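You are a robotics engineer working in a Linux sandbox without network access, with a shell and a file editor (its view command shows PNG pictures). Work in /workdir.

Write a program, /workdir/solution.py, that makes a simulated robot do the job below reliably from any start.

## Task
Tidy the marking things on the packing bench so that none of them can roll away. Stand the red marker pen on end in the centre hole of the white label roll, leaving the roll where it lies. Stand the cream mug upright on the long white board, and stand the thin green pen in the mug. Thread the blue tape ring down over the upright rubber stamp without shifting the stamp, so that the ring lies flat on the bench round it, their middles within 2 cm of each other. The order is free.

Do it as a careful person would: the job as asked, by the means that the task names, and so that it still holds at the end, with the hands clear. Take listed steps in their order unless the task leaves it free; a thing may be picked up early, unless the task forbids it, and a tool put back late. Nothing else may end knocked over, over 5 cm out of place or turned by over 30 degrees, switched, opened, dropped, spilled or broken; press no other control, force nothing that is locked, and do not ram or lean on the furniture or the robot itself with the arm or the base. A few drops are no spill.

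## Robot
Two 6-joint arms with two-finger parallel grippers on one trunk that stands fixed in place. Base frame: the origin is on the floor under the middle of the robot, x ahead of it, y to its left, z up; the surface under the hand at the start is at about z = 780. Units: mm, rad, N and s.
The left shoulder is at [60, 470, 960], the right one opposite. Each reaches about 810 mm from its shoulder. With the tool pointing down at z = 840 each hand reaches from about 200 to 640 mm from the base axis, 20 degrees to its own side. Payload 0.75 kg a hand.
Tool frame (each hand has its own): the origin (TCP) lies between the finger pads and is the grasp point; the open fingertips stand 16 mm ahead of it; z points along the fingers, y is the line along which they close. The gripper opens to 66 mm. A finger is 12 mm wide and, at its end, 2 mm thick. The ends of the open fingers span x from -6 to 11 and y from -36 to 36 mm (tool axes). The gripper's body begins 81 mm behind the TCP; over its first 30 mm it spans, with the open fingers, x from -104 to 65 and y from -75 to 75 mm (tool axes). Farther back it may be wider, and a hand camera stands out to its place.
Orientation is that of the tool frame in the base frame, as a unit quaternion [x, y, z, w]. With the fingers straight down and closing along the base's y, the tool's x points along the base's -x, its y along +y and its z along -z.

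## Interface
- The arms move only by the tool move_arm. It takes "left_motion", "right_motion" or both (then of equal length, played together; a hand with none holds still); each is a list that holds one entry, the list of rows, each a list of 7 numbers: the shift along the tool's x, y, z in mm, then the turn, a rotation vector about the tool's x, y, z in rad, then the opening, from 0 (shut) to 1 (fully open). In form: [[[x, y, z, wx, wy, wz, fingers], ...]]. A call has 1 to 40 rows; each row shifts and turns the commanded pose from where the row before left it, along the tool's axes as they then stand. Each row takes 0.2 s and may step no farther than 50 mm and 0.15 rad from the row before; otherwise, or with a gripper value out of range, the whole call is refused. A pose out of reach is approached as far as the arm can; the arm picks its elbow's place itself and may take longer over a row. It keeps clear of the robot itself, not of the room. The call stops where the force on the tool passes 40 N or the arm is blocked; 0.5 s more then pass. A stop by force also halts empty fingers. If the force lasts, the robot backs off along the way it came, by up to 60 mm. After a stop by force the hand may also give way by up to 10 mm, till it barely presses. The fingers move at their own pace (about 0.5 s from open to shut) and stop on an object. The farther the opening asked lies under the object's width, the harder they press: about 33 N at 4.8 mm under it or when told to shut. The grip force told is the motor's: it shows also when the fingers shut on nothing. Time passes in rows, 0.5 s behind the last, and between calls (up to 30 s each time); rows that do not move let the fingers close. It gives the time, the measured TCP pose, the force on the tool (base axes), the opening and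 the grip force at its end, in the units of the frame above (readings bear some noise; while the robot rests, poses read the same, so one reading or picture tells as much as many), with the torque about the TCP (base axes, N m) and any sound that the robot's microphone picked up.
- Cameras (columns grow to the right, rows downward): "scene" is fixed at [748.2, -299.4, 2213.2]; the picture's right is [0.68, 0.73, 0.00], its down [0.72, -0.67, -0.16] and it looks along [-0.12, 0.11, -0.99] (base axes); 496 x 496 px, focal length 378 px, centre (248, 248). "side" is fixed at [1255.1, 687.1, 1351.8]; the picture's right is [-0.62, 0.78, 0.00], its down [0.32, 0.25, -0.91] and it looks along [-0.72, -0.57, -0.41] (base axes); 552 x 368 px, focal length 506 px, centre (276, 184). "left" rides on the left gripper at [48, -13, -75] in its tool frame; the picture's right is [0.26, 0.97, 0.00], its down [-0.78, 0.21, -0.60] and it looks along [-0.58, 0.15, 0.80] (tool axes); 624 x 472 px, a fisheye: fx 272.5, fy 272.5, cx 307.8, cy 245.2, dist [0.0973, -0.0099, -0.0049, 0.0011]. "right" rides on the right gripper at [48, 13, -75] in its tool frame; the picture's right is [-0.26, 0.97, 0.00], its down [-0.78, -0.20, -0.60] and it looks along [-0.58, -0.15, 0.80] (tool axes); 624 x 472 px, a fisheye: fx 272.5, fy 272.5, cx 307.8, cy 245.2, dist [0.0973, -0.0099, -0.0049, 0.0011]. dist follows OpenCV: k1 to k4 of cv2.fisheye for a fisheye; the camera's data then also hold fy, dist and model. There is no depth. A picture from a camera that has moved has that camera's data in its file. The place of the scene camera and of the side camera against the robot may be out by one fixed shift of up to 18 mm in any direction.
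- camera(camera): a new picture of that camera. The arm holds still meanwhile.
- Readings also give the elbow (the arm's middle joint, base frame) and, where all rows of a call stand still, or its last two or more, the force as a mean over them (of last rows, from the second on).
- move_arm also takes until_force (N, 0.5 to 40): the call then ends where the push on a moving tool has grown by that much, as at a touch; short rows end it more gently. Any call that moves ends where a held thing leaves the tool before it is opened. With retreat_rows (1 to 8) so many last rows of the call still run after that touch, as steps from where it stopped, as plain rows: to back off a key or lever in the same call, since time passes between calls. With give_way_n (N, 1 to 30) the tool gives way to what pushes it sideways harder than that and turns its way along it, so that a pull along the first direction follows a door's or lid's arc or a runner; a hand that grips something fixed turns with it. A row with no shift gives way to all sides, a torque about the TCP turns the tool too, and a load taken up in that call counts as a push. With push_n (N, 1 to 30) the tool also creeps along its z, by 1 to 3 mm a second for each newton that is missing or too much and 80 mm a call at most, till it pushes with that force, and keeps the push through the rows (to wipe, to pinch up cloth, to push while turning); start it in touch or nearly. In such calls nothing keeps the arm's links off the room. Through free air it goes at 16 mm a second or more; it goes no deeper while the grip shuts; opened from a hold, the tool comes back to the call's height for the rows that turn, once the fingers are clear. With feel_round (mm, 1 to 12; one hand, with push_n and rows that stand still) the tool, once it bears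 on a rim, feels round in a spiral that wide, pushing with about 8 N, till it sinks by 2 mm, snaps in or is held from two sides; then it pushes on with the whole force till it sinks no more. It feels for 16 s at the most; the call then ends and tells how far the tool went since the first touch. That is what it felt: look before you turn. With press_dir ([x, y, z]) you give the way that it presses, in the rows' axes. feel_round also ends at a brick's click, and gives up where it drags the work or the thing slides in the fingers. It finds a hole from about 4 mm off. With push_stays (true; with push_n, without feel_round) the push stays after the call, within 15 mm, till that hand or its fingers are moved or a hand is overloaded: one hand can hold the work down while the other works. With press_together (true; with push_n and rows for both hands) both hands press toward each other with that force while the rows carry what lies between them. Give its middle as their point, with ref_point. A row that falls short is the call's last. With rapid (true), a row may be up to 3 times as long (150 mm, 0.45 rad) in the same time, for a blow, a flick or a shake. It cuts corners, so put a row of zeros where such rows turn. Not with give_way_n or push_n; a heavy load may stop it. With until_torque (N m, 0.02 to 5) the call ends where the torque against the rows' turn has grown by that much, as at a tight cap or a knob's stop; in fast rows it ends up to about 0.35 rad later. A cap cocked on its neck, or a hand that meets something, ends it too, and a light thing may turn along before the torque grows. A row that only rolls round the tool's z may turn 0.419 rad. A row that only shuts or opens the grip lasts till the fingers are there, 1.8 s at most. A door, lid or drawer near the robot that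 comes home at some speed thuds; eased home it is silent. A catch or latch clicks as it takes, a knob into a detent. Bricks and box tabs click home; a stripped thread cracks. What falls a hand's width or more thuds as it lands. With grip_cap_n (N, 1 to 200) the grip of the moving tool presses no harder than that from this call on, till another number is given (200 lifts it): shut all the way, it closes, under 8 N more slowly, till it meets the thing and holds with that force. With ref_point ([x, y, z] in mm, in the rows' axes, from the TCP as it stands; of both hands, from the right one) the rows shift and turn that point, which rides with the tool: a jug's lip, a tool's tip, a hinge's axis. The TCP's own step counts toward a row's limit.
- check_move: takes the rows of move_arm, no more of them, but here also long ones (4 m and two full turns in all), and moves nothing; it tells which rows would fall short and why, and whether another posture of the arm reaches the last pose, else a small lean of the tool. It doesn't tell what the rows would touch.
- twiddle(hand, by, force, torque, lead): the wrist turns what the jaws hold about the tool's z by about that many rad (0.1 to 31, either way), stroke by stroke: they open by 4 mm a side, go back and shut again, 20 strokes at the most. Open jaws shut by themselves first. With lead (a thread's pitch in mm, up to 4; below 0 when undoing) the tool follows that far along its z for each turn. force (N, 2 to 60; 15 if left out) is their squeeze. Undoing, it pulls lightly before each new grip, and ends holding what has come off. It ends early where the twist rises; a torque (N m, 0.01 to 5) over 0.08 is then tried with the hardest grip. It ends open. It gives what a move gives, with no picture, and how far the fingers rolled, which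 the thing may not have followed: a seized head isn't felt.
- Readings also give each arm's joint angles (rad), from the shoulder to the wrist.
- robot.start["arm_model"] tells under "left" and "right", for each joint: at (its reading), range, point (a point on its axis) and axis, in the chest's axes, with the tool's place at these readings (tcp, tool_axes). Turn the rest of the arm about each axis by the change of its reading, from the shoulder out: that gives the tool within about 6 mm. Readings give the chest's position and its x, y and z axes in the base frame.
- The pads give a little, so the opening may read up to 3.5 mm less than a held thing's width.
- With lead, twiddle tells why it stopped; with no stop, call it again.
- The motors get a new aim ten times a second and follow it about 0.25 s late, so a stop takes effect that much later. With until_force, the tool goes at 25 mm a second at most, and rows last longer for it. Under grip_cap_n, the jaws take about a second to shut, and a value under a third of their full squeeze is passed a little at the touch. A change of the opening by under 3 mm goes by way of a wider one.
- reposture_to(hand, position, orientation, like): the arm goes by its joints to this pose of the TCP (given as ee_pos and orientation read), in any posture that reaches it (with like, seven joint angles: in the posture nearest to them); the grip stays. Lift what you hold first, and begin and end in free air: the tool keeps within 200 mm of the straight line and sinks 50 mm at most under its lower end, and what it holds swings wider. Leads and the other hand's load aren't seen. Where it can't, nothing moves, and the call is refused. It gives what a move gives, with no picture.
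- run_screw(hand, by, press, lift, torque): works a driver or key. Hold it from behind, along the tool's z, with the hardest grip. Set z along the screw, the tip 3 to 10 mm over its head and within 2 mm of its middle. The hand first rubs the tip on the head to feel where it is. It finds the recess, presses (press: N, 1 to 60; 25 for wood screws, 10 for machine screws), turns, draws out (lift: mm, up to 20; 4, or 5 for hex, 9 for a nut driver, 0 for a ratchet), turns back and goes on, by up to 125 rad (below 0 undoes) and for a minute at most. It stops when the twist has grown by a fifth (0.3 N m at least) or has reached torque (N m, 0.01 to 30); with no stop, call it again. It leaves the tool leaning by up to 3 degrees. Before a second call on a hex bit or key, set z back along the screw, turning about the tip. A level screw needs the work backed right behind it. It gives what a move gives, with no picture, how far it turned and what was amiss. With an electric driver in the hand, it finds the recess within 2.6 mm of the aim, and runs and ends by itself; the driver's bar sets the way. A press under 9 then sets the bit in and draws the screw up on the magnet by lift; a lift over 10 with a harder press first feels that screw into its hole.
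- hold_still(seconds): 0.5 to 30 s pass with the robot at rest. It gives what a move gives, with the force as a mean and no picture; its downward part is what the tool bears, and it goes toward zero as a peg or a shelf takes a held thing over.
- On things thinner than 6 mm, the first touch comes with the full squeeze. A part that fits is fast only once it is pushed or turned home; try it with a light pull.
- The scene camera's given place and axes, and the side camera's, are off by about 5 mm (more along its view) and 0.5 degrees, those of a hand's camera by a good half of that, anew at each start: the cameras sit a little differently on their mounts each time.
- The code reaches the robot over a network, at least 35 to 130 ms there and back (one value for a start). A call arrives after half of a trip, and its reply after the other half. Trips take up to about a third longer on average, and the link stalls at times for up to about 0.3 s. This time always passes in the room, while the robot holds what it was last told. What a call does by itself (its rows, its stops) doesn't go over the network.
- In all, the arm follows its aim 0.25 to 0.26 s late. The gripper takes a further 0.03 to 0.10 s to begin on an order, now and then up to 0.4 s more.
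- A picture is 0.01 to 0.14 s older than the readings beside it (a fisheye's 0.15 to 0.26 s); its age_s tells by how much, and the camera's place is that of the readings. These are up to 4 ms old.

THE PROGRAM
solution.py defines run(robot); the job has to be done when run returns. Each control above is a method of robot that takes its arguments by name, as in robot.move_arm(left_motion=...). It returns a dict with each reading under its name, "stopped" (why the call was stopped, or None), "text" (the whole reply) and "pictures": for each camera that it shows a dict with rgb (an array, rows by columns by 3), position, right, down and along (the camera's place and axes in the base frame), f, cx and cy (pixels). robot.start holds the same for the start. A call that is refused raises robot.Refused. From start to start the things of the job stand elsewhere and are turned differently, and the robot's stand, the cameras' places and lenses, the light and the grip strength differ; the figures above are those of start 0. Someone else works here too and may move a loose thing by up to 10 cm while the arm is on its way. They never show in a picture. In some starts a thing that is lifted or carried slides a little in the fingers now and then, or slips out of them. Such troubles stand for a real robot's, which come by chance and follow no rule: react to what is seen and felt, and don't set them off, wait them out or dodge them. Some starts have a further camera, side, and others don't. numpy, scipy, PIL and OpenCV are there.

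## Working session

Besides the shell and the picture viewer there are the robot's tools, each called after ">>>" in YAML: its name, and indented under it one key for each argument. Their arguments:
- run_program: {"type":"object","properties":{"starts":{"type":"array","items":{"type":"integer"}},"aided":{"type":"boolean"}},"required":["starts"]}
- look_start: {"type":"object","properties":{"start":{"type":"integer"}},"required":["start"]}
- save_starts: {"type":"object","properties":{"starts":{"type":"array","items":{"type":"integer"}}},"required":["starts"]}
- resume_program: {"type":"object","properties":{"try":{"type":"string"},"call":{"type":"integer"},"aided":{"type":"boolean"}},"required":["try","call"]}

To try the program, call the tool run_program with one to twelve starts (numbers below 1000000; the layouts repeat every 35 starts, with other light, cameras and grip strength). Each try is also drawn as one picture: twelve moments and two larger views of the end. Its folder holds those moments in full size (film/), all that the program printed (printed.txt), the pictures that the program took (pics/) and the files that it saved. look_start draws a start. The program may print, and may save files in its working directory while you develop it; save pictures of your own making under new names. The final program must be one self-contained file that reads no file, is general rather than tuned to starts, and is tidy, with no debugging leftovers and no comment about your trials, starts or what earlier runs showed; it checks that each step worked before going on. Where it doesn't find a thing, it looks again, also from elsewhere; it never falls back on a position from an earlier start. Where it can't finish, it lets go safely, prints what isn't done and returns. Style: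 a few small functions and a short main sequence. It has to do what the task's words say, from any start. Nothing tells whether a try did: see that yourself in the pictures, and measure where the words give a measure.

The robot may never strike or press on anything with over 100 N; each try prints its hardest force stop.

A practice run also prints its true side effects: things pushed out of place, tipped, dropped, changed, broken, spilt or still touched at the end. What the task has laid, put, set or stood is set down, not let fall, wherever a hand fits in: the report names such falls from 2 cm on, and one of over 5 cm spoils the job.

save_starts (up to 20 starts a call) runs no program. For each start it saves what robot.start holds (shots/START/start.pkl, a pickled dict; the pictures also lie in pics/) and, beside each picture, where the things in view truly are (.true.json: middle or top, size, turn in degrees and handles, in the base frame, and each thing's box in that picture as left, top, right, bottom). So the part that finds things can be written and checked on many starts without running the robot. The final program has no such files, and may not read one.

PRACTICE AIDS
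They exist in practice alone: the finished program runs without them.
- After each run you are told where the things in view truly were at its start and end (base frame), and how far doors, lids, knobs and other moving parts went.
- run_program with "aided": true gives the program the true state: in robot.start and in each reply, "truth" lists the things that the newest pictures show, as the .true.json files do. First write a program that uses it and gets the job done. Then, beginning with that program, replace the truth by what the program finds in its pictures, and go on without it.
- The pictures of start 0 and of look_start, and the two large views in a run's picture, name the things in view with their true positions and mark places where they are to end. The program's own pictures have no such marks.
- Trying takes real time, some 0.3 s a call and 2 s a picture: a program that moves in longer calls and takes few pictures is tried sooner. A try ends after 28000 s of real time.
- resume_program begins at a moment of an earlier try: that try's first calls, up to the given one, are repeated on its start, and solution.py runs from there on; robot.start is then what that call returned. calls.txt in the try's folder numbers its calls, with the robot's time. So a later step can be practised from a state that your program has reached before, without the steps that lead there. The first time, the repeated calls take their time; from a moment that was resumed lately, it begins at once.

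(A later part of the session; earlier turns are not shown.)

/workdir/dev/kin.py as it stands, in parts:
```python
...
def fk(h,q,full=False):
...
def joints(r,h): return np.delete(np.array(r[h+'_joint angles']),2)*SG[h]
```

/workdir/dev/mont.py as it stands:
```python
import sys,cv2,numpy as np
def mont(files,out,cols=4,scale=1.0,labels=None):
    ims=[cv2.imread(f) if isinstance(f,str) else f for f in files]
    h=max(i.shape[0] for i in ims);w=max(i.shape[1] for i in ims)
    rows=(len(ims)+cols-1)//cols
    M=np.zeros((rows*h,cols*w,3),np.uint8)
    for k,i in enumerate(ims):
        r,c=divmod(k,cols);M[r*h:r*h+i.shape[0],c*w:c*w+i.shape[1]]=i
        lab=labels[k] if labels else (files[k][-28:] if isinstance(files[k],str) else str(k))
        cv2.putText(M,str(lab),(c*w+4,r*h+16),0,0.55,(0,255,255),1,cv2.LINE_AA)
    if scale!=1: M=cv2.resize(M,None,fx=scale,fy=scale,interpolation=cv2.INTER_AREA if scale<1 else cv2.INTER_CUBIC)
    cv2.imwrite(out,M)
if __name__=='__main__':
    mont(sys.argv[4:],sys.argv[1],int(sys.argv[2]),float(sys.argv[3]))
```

>>> run_program:
  starts: [0,35]
  aided: true

```text
start 0: the program ran to its end; ended at 135 s after 138 calls; force stops 0; side effects: none; picture: runs/003_start0/film.png
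truly, at the start (base frame, mm): marker pen middle [236.0, 150.0, 789.0], turned -104.0 degrees; large label roll middle [361.0, 46.0, 801.0], turned -70.0 degrees; mug middle [480.0, 424.0, 827.0], turned 81.0 degrees; stop board middle [730.0, 118.0, 788.0], turned -66.0 degrees; pen middle [313.0, -84.0, 785.0], turned -54.0 degrees; masking tape middle [435.0, -300.0, 792.0], turned -25.0 degrees; packing bench top top [550.0, -440.0, 780.0], turned -90.0 degrees; rubber stamp middle [441.0, -140.0, 819.0], turned -90.0 degrees; backing paper strip middle [485.0, 0.0, 780.0], its own corners [[457.0, 82.0, 780.0], [484.0, -86.0, 781.0], [513.0, -82.0, 781.0], [487.0, 86.0, 780.0]], 100% lying open
truly, at the end (base frame, mm): marker pen middle [236.0, 150.0, 789.0], turned -104.0 degrees; large label roll middle [361.0, 46.0, 801.0], turned -70.0 degrees; mug middle [480.0, 424.0, 827.0], turned 81.0 degrees; stop board middle [730.0, 118.0, 788.0], turned -66.0 degrees; pen middle [313.0, -84.0, 785.0], turned -54.0 degrees; masking tape middle [346.0, -287.0, 792.0], turned -26.0 degrees; packing bench top top [550.0, -440.0, 780.0], turned -90.0 degrees; rubber stamp middle [441.0, -140.0, 819.0], turned -90.0 degrees; backing paper strip middle [485.0, 0.0, 780.0], its own corners [[457.0, 82.0, 780.0], [484.0, -86.0, 781.0], [513.0, -82.0, 781.0], [487.0, 86.0, 780.0]], 100% lying open
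40.0
20.0
10.0
0.0
40.0
20.0
10.0
0.0

start 35: the program ran to its end; ended at 132 s after 138 calls; force stops 0; side effects: none; picture: runs/003_start35/film.png
truly, at the start (base frame, mm): marker pen middle [236.0, 150.0, 789.0], turned -104.0 degrees; large label roll middle [361.0, 46.0, 801.0], turned -70.0 degrees; mug middle [480.0, 424.0, 827.0], turned 81.0 degrees; stop board middle [730.0, 118.0, 788.0], turned -66.0 degrees; pen middle [313.0, -84.0, 785.0], turned -54.0 degrees; masking tape middle [435.0, -300.0, 792.0], turned -25.0 degrees; packing bench top top [550.0, -440.0, 780.0], turned -90.0 degrees; rubber stamp middle [441.0, -140.0, 819.0], turned -90.0 degrees; backing paper strip middle [485.0, 0.0, 780.0], its own corners [[457.0, 82.0, 780.0], [484.0, -86.0, 781.0], [513.0, -82.0, 781.0], [487.0, 86.0, 780.0]], 100% lying open
truly, at the end (base frame, mm): marker pen middle [236.0, 150.0, 789.0], turned -104.0 degrees; large label roll middle [361.0, 46.0, 801.0], turned -70.0 degrees; mug middle [480.0, 424.0, 827.0], turned 81.0 degrees; stop board middle [730.0, 118.0, 788.0], turned -66.0 degrees; pen middle [313.0, -84.0, 785.0], turned -54.0 degrees; masking tape middle [435.0, -300.0, 792.0], turned -25.0 degrees; packing bench top top [550.0, -440.0, 780.0], turned -90.0 degrees; rubber stamp middle [441.0, -140.0, 819.0], turned -90.0 degrees; backing paper strip middle [485.0, 0.0, 780.0], its own corners [[457.0, 82.0, 780.0], [484.0, -86.0, 781.0], [513.0, -82.0, 781.0], [487.0, 86.0, 780.0]], 100% lying open
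40.0
20.0
9.9
0.0
40.0
20.0
9.9
0.0
```

```bash
cd /workdir; ls runs/003_start0 runs/003_start0/pics | head -20; cat > dev/sysid.py <<'E'
import sys; sys.path.insert(0,'/workdir/dev')
from kin import *
np.set_printoptions(precision=3,suppress=True,linewidth=200)
for run in ['003_start0','003_start35']:
    LOG,MOV=pickle.load(open(f'/workdir/runs/{run}/log.pkl','rb'))
    prev=None
    for i,(h,q0,q,r) in enumerate(MOV):
        t=[x['centre'] for x in r['truth'] if x['name']=='masking tape']
        if t and t!=prev: print(i,h,r['time_s'],r[h+'_ee_pos'],t);prev=t
    for hh in('left','right'):
        D=[];T=[];E=[];S=[]
        for h,q0,q,r in MOV:
            if h!=hh: continue
            qm=joints(r,h);p,R,J=fk(h,qm,True)
            J=J.copy();J[:3]/=1000
            tau=J.T@np.r_[r[h+'_contact_force'],r[h+'_wrist_torque']]
            D.append(q-qm);T.append(tau);E.append(p-r[h+'_ee_pos']);S.append(q-q0)
            if run=='003_start0' and hh=='right': print(np.round((q-q0)*1000).astype(int),np.round((q-qm)*1000).astype(int),tau)
        D,T,E,S=map(np.array,(D,T,E,S))
        print(run,hh,'fk err',E.mean(0),E.std(0))
        for j in range(6):
            k=np.polyfit(T[:,j],D[:,j],1);print(j,'compl',k*1000,'res mrad',1000*np.std(D[:,j]-np.polyval(k,T[:,j])),'pos',1000*np.median(D[S[:,j]>.04,j]),'neg',1000*np.median(D[S[:,j]<-.04,j]))
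E
python3 dev/sysid.py
```

```text
runs/003_start0:
calls.txt
film
film.png
log.pkl
pics
printed.txt
solution.py

runs/003_start0/pics:
000_left.json
000_left.png
000_right.json
000_right.png
000_scene.json
000_scene.png
000_side.json
000_side.png
002_right.json
002_right.png
0 right 2.2 [331.4, -326.0, 997.3] [[435.0, -300.0, 792.0]]
40 right 87.5 [401.8, -239.1, 910.3] [[346.0, -287.0, 792.0]]
003_start0 left fk err [-0.052  0.097 -0.049] [0.203 0.291 0.319]
0 compl [-0.532  0.218] res mrad 4.632749841310015 pos 4.331014990887755 neg -3.271629650936747
1 compl [  2.742 -12.292] res mrad 16.474962536009606 pos 8.690201786038632 neg -33.65539746701801
2 compl [-1.03  1.92] res mrad 10.12120776571784 pos 11.790347791783894 neg -6.661106980877296
3 compl [-7.409  2.075] res mrad 5.438297694088424 pos 2.533230088453491 neg 1.4327573918017644
4 compl [ 0.38  -3.513] res mrad 5.614252628134939 pos -0.4364412153678998 neg -9.140830071913353
5 compl [-85.853   1.235] res mrad 3.2563370169596357 pos 3.1697612844463485 neg 0.5541295537578872
[-581 -476  812   -1 -347 -581] [ -5 -20  11  -9  -4  -2] [ 0.124  0.08  -4.086  0.009 -2.442 -0.006]
[ 139  539 -704    0  166  139] [  7  22 -21 -10   4   7] [-0.16   1.663  5.249  0.025  3.198 -0.032]
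[ 127  216 -355    0  139  127] [  6  18 -16  -7   6   6] [ 0.082  2.626  6.215  0.1    4.521 -0.051]
[-127 -216  355    0 -139 -127] [  0 -32   7  -7   0  -2] [ 0.149 -0.157 -5.154  0.074 -3.982  0.043]
[   0   41  172    0 -213    0] [ 0  7 12 -7 -5  2] [ 0.09  -2.609 -1.858  0.03  -0.025 -0.028]
[  82  108 -178    0   70 -703] [ 7  9 -5 -7  4 -2] [-0.212  1.953  5.71  -0.194  3.521 -0.023]
[   0    0    0    0    0 -785] [ 4  7 -3 -5  5 -4] [-0.408 -0.075  1.933 -0.093  1.529  0.04 ]
[  55 -105  174    0  -69 -817] [  5 -28   7  -3  -3  -4] [-0.026 -0.367 -5.656 -0.029 -4.053  0.001]
[-137   -3    4    0   -2 3092] [  0 -28   5  -5  -4  12] [ 0.264  1.311 -2.384  0.074 -2.522 -0.03 ]
[-105  352 -521  264  623 -856] [-3  5  1 -7  0 -5] [ 1.661  2.091  5.803 -0.252  4.135  0.078]
[ 128 -296  533 -264 -692   93] [  6 -29   9 -19 -10   8] [-0.18  -0.127 -5.085  0.076 -3.709 -0.021]
[ 187 -226  462 -595 -517  587] [  8 -22   4 -14   1   7] [ 0.248  0.769 -4.171 -0.508 -2.353  0.068]
[-303  117 -283  595  447 -703] [  0  15 -12  -7   5   1] [ 0.169  1.55   5.325 -0.033  2.892 -0.002]
[  -6   71   70    0 -142   -6] [ -3  14   2 -16  -2   4] [ 0.445 -2.397 -2.01   0.069 -0.224 -0.038]
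[  76 -184   30    0  153   76] [  7 -27   6 -14   8  10] [-0.052 -0.15  -4.743  0.006 -3.472 -0.004]
[ 383  183 -250    0   67  732] [  8  17 -11  -7   0  11] [0.039 1.255 5.255 0.093 3.137 0.009]
[  13   86  111    0 -196  606] [ 3 17  4  0 -2  6] [-0.138 -2.299 -1.801  0.056 -0.143  0.032]
[   0 -128 -147    0  275    0] [  1 -20 -20   2  15  -4] [-0.561  3.868  2.349 -0.175 -0.261 -0.011]
[ -512  -555   527     0    28 -1455] [  5 -18   6 -10  10   2] [ 0.075 -0.165 -4.547 -0.056 -3.256 -0.023]
[0 0 0 0 0 0] [  7 -15   0 -10  10   5] [ 0.094 -0.078 -4.253  0.066 -2.939  0.038]
[0 0 0 0 0 0] [  7 -15   0 -10  10   5] [ 0.025  0.251 -3.451  0.009 -2.601  0.019]
[0 0 0 0 0 0] [  7 -13   0 -10  10   5] [ 0.168  0.317 -3.169  0.077 -2.404 -0.011]
[0 0 0 0 0 0] [  9 -13  -1 -10  10   7] [ 0.217  0.213 -3.054  0.146 -2.306  0.059]
[ 8  8 -8  8  8  8] [11 -5 -9 -8  7 10] [-0.26   1.571  1.424 -0.337 -0.374 -0.043]
[ 8  8 -8  8  8  8] [  9   3 -10  -7   5  11] [-0.153  1.342  3.545 -0.292  1.193 -0.055]
[ 8  8 -8  8  8  8] [ 13  11 -11  -9   6  17] [-0.408  0.995  3.953 -0.475  1.628 -0.06 ]
[ 8  8 -8  8  8  8] [ 13  17 -11 -10   5  16] [-0.295  0.837  4.535 -0.479  2.129 -0.061]
[ 8  8 -8  8  8  8] [ 12  15 -10  -9   2  17] [-0.046  1.089  4.585 -0.343  1.98  -0.083]
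[ 8  8 -8  8  8  8] [ 13  17 -13 -10   5  18] [-0.261  0.611  4.412 -0.468  2.207 -0.002]
[ 8  8 -8  8  8  8] [ 12  17 -12  -9   5   9] [-0.341  0.95   4.777 -0.574  2.213 -0.045]
[-8 -8  8 -8 -8 -8] [  4   9  -4 -15  -2   2] [ 0.433 -0.231 -0.038  0.439  0.459  0.066]
[-8 -8  8 -8 -8 -8] [  3  -1   2 -12  -6   7] [ 0.331 -0.778 -2.927  0.387 -1.093  0.014]
[-8 -8  8 -8 -8 -8] [  4  -7   0 -15  -2   7] [ 0.194 -0.217 -4.23   0.39  -2.297  0.042]
[-8 -8  8 -8 -8 -8] [  6 -12  -1 -18   0  10] [-0.     0.224 -4.55   0.311 -2.81   0.079]
[-8 -8  8 -8 -8 -8] [  4 -11   0 -14  -1   5] [ 0.067 -0.04  -4.747  0.281 -2.734  0.037]
[-8 -8  8 -8 -8 -8] [  6 -14   3 -18  -3   8] [ 0.238  0.142 -4.34   0.409 -2.616  0.055]
[-8 -8  8 -8 -8 -8] [  3 -13   2 -16  -1   3] [ 0.352  0.169 -3.943  0.424 -2.393  0.053]
[ 8  8 -8  8  8  8] [ 8 -5 -8 -8  7 10] [-0.332  0.359 -2.444 -0.298 -1.688 -0.047]
[ 8  8 -8  8  8  8] [ 12   3 -12 -12   5  18] [-0.554  1.381  3.243 -0.529  0.872 -0.008]
[ 8  8 -8  8  8  8] [ 12  11 -17  -7   6  15] [-0.038  1.375  3.545 -0.237  1.143 -0.026]
[ 8  8 -8  8  8  8] [ 13  19 -16 -12  10  11] [-0.247  0.766  4.537 -0.412  2.165 -0.032]
[ 8  8 -8  8  8  8] [10 13 -8 -9  2 10] [-0.143  0.894  4.55  -0.403  2.057 -0.064]
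[ 8  8 -8  8  8  8] [ 11  19 -16 -10   9  13] [-0.134  0.939  4.51  -0.404  2.026 -0.004]
[ 8  8 -8  8  8  8] [ 10  13 -10  -9   5  12] [-0.075  0.67   4.158 -0.381  1.958 -0.068]
[  4  -4  19   3 -16  11] [ 9  9  5 -6 -4  9] [-0.354 -1.454 -2.341 -0.263 -0.3   -0.066]
[ 39  28 -21 -38 -19   1] [ 10  16 -11 -16  -3   7] [-0.131  0.742  3.901 -0.095  2.417 -0.002]
[-70  -7 -37 -22 -16  -9] [  4   9 -13 -13  -2   6] [0.046 0.982 3.559 0.148 2.053 0.035]
[ 12  31  -4  41 -20  11] [ 12  19 -15  -4  -1   9] [-0.3    0.716  4.281 -0.41   2.748 -0.017]
[ 27   3 -22 -28 -14   7] [ 15  15 -11 -13  -4  15] [-0.364  1.041  4.617 -0.208  2.571 -0.015]
[-30  -6  -5  16   6  11] [  6   6 -14  -9   4  12] [ 0.56   1.047  3.698  0.073  2.023 -0.05 ]
[-20  -4  24  45 -38  45] [ 5  2 -2 -6 -3 17] [ 0.394 -0.751 -2.96   0.2   -1.279 -0.062]
[40 23  8 -9 44 59] [ 10  22  -3 -13  10  15] [-0.404 -1.652 -1.49  -0.066 -0.322 -0.011]
[ 54  39  11 -36   0  20] [ 12  23  -5 -17   7  15] [-0.46  -1.894 -1.89  -0.12  -0.134 -0.012]
[-39  12  13  21 -36 -20] [-2 19 -6 -3  6 -1] [ 0.47  -1.98  -1.824  0.289  0.135  0.014]
[-13 -35  52 -15  10  -8] [  1 -14  -1 -13   8   8] [-0.21   0.29  -4.22   0.129 -3.293  0.014]
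[ 48  40  19 -66   2  21] [  6  19  -1 -18   7   7] [-0.245 -1.653 -1.668 -0.047 -0.219  0.032]
[ 30 -19  55 -40 -20  28] [ 10   0   3 -18  -1  12] [-0.084 -0.73  -3.29  -0.075 -1.39  -0.034]
[  1  60   6 -19 -11 -33] [  6  23   0 -14   2   5] [-0.242 -1.789 -1.635 -0.095  0.336  0.065]
[-38  19  17  39 -23  51] [ 1 16  5 -8 -3 16] [ 0.272 -1.477 -1.325 -0.033  0.338 -0.064]
[0 0 0 0 0 0] [ 2 16  3 -8 -2 14] [ 0.408 -1.665 -1.251  0.06   0.49  -0.027]
[0 0 0 0 0 0] [ 2 14  2 -8 -2 14] [ 0.182 -1.331 -1.018 -0.092  0.414 -0.059]
[0 0 0 0 0 0] [  2  14   2 -10  -2  14] [ 0.065 -1.563 -1.131 -0.098  0.512 -0.027]
003_start0 right fk err [-0.111 -0.065 -0.055] [0.206 0.276 0.273]
0 compl [-8.088  6.404] res mrad 3.8045389602132347 pos 6.759257483352821 neg -0.24427443376739966
1 compl [-1.893  3.016] res mrad 15.748117919757064 pos 15.979205909671169 neg -24.642806996577864
2 compl [-1.757 -3.613] res mrad 4.563272940715139 pos 6.399833867084981 neg -11.9938284479022
3 compl [ -4.298 -10.374] res mrad 4.298067554322667 pos -6.476594631337498 neg -18.181796490294904
4 compl [0.21  2.237] res mrad 5.106072340571454 pos 5.188787021191521 neg -2.929373752104558
5 compl [-71.605   7.659] res mrad 5.259321538487036 pos 9.759257483352823 neg -1.9459215275549058
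0 right 2.2 [330.3, -327.5, 996.6] [[435.0, -300.0, 792.0]]
003_start35 left fk err [ 0.014  0.123 -0.061] [0.245 0.218 0.351]
0 compl [-0.948 -2.343] res mrad 2.373879492752575 pos 1.5153429298725707 neg -5.095936770314058
1 compl [  5.272 -16.82 ] res mrad 15.767952925573137 pos 7.008971429278088 neg -35.65539746701801
2 compl [-1.219  4.009] res mrad 10.545710150161886 pos 13.652247291871644 neg -5.255131240495814
3 compl [-3.699  1.333] res mrad 4.708039218739334 pos 5.033230088453492 neg -3.56724260819824
4 compl [ 0.394 -2.786] res mrad 6.925157852230376 pos 1.8646158199542295 neg -8.20384953078146
5 compl [-152.953    0.085] res mrad 3.88787718405588 pos 5.280394649583187 neg -4.387850202272947
003_start35 right fk err [-0.121 -0.007 -0.057] [0.231 0.247 0.254]
0 compl [-7.304  7.339] res mrad 4.277886165744417 pos 8.124169329351671 neg 0.7957716501072465
1 compl [-1.61   5.458] res mrad 15.785001545906347 pos 16.188746609970607 neg -24.71813237702686
2 compl [-1.744 -4.815] res mrad 4.735732608636208 pos 6.399833867084981 neg -10.470915982722428
3 compl [ -3.872 -11.415] res mrad 4.508202702377376 pos -8.16486493605973 neg -19.0
4 compl [0.35  3.071] res mrad 5.1961876402885805 pos 6.334021709933468 neg -3.6458639315716246
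5 compl [-51.214   8.714] res mrad 5.230235468713373 pos 10.75572556623261 neg -2.3143399336421067
```

```bash
cd /workdir && ls runs/003_start0/pics/*.png | xargs -n1 basename | tr '\n' ' '; P=runs/003_start0/pics; python3 dev/mont.py view/m1.png 3 1 $P/026_left.png $P/028_left.png $P/030_left.png $P/034_left.png $P/038_left.png $P/040_left.png $P/042_left.png $P/048_left.png $P/052_left.png;  python3 dev/mont.py view/m2.png 3 1 $P/073_right.png $P/075_right.png $P/077_right.png $P/079_right.png $P/083_right.png $P/085_right.png
```

```text
000_left.png 000_right.png 000_scene.png 000_side.png 002_right.png 004_left.png 007_left.png 009_left.png 011_left.png 013_left.png 016_left.png 018_left.png 021_left.png 023_left.png 025_left.png 028_left.png 030_left.png 033_left.png 035_left.png 038_left.png 040_left.png 042_left.png 045_left.png 047_left.png 049_left.png 052_left.png 054_left.png 056_left.png 058_left.png 061_left.png 064_right.png 066_right.png 069_right.png 071_right.png 073_right.png 076_right.png 078_right.png 081_right.png 083_right.png 085_right.png 088_right.png 090_right.png 092_right.png 094_right.png 097_right.png 099_right.png 101_right.png 104_right.png 106_right.png 108_right.png 110_right.png 112_right.png 113_scene.png 114_side.png [ WARN:0@0.012] global loadsave.cpp:275 findDecoder imread_('runs/003_start0/pics/026_left.png'): can't open/read file: check file path/integrity
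[ WARN:0@0.039] global loadsave.cpp:275 findDecoder imread_('runs/003_start0/pics/034_left.png'): can't open/read file: check file path/integrity
[ WARN:0@0.076] global loadsave.cpp:275 findDecoder imread_('runs/003_start0/pics/048_left.png'): can't open/read file: check file path/integrity
Traceback (most recent call last):
  File "/workdir/dev/mont.py", line 14, in <module>
    mont(sys.argv[4:],sys.argv[1],int(sys.argv[2]),float(sys.argv[3]))
    ~~~~^^^^^^^^^^^^^^^^^^^^^^^^^^^^^^^^^^^^^^^^^^^^^^^^^^^^^^^^^^^^^^
  File "/workdir/dev/mont.py", line 4, in mont
    h=max(i.shape[0] for i in ims);w=max(i.shape[1] for i in ims)
  File "/workdir/dev/mont.py", line 4, in <genexpr>
    h=max(i.shape[0] for i in ims);w=max(i.shape[1] for i in ims)
          ^^^^^^^
AttributeError: 'NoneType' object has no attribute 'shape'
[ WARN:0@0.022] global loadsave.cpp:275 findDecoder imread_('runs/003_start0/pics/075_right.png'): can't open/read file: check file path/integrity
[ WARN:0@0.022] global loadsave.cpp:275 findDecoder imread_('runs/003_start0/pics/077_right.png'): can't open/read file: check file path/integrity
[ WARN:0@0.022] global loadsave.cpp:275 findDecoder imread_('runs/003_start0/pics/079_right.png'): can't open/read file: check file path/integrity
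Traceback (most recent call last):
  File "/workdir/dev/mont.py", line 14, in <module>
    mont(sys.argv[4:],sys.argv[1],int(sys.argv[2]),float(sys.argv[3]))
    ~~~~^^^^^^^^^^^^^^^^^^^^^^^^^^^^^^^^^^^^^^^^^^^^^^^^^^^^^^^^^^^^^^
  File "/workdir/dev/mont.py", line 4, in mont
    h=max(i.shape[0] for i in ims);w=max(i.shape[1] for i in ims)
  File "/workdir/dev/mont.py", line 4, in <genexpr>
    h=max(i.shape[0] for i in ims);w=max(i.shape[1] for i in ims)
          ^^^^^^^
AttributeError: 'NoneType' object has no attribute 'shape'
```

View /workdir/view/m1.png

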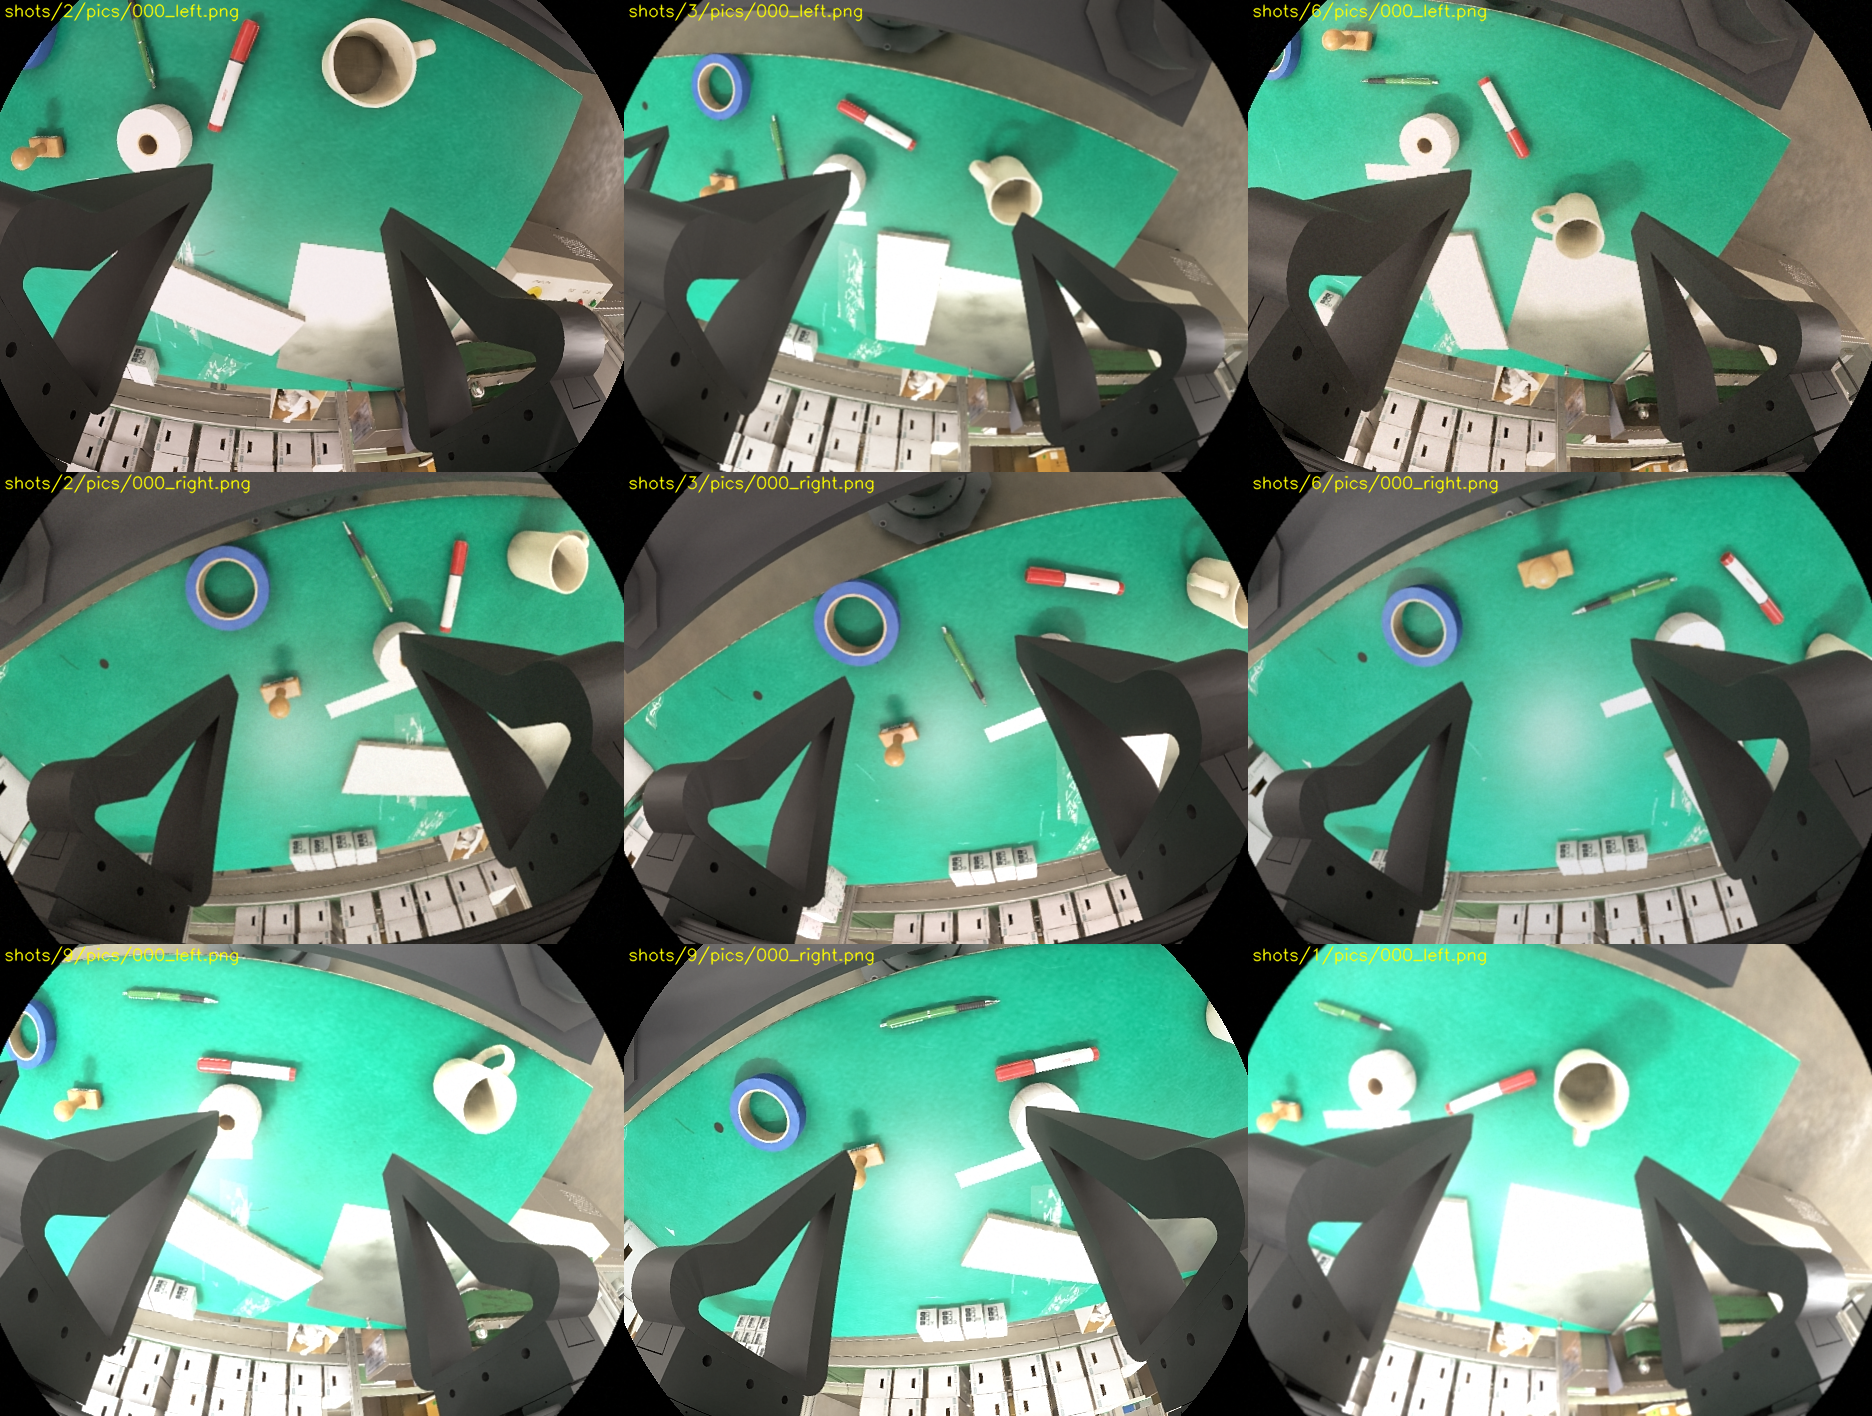

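View /workdir/view/m2.png

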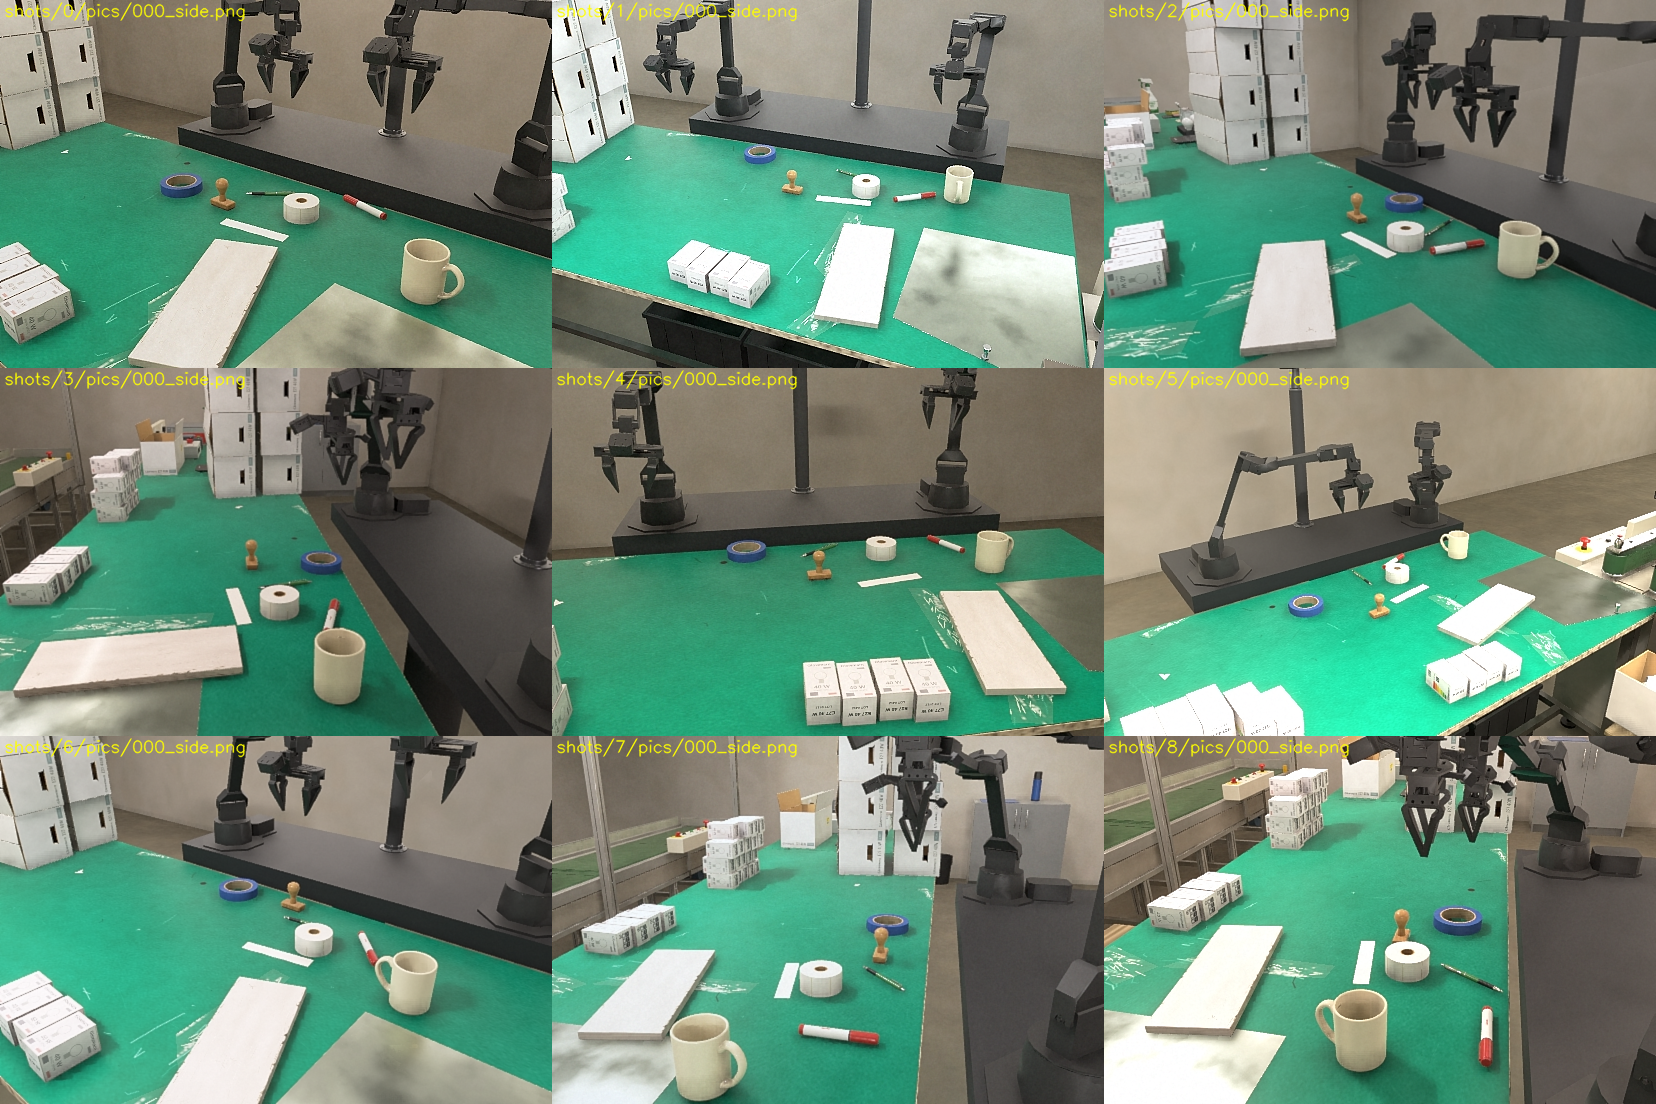

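```bash
cd /workdir && P=runs/003_start0/pics; python3 dev/mont.py view/m3.png 3 1 $P/030_left.png $P/035_left.png $P/040_left.png $P/047_left.png $P/054_left.png $P/085_right.png $P/088_right.png $P/092_right.png $P/099_right.png
```

```text
(no output)
```

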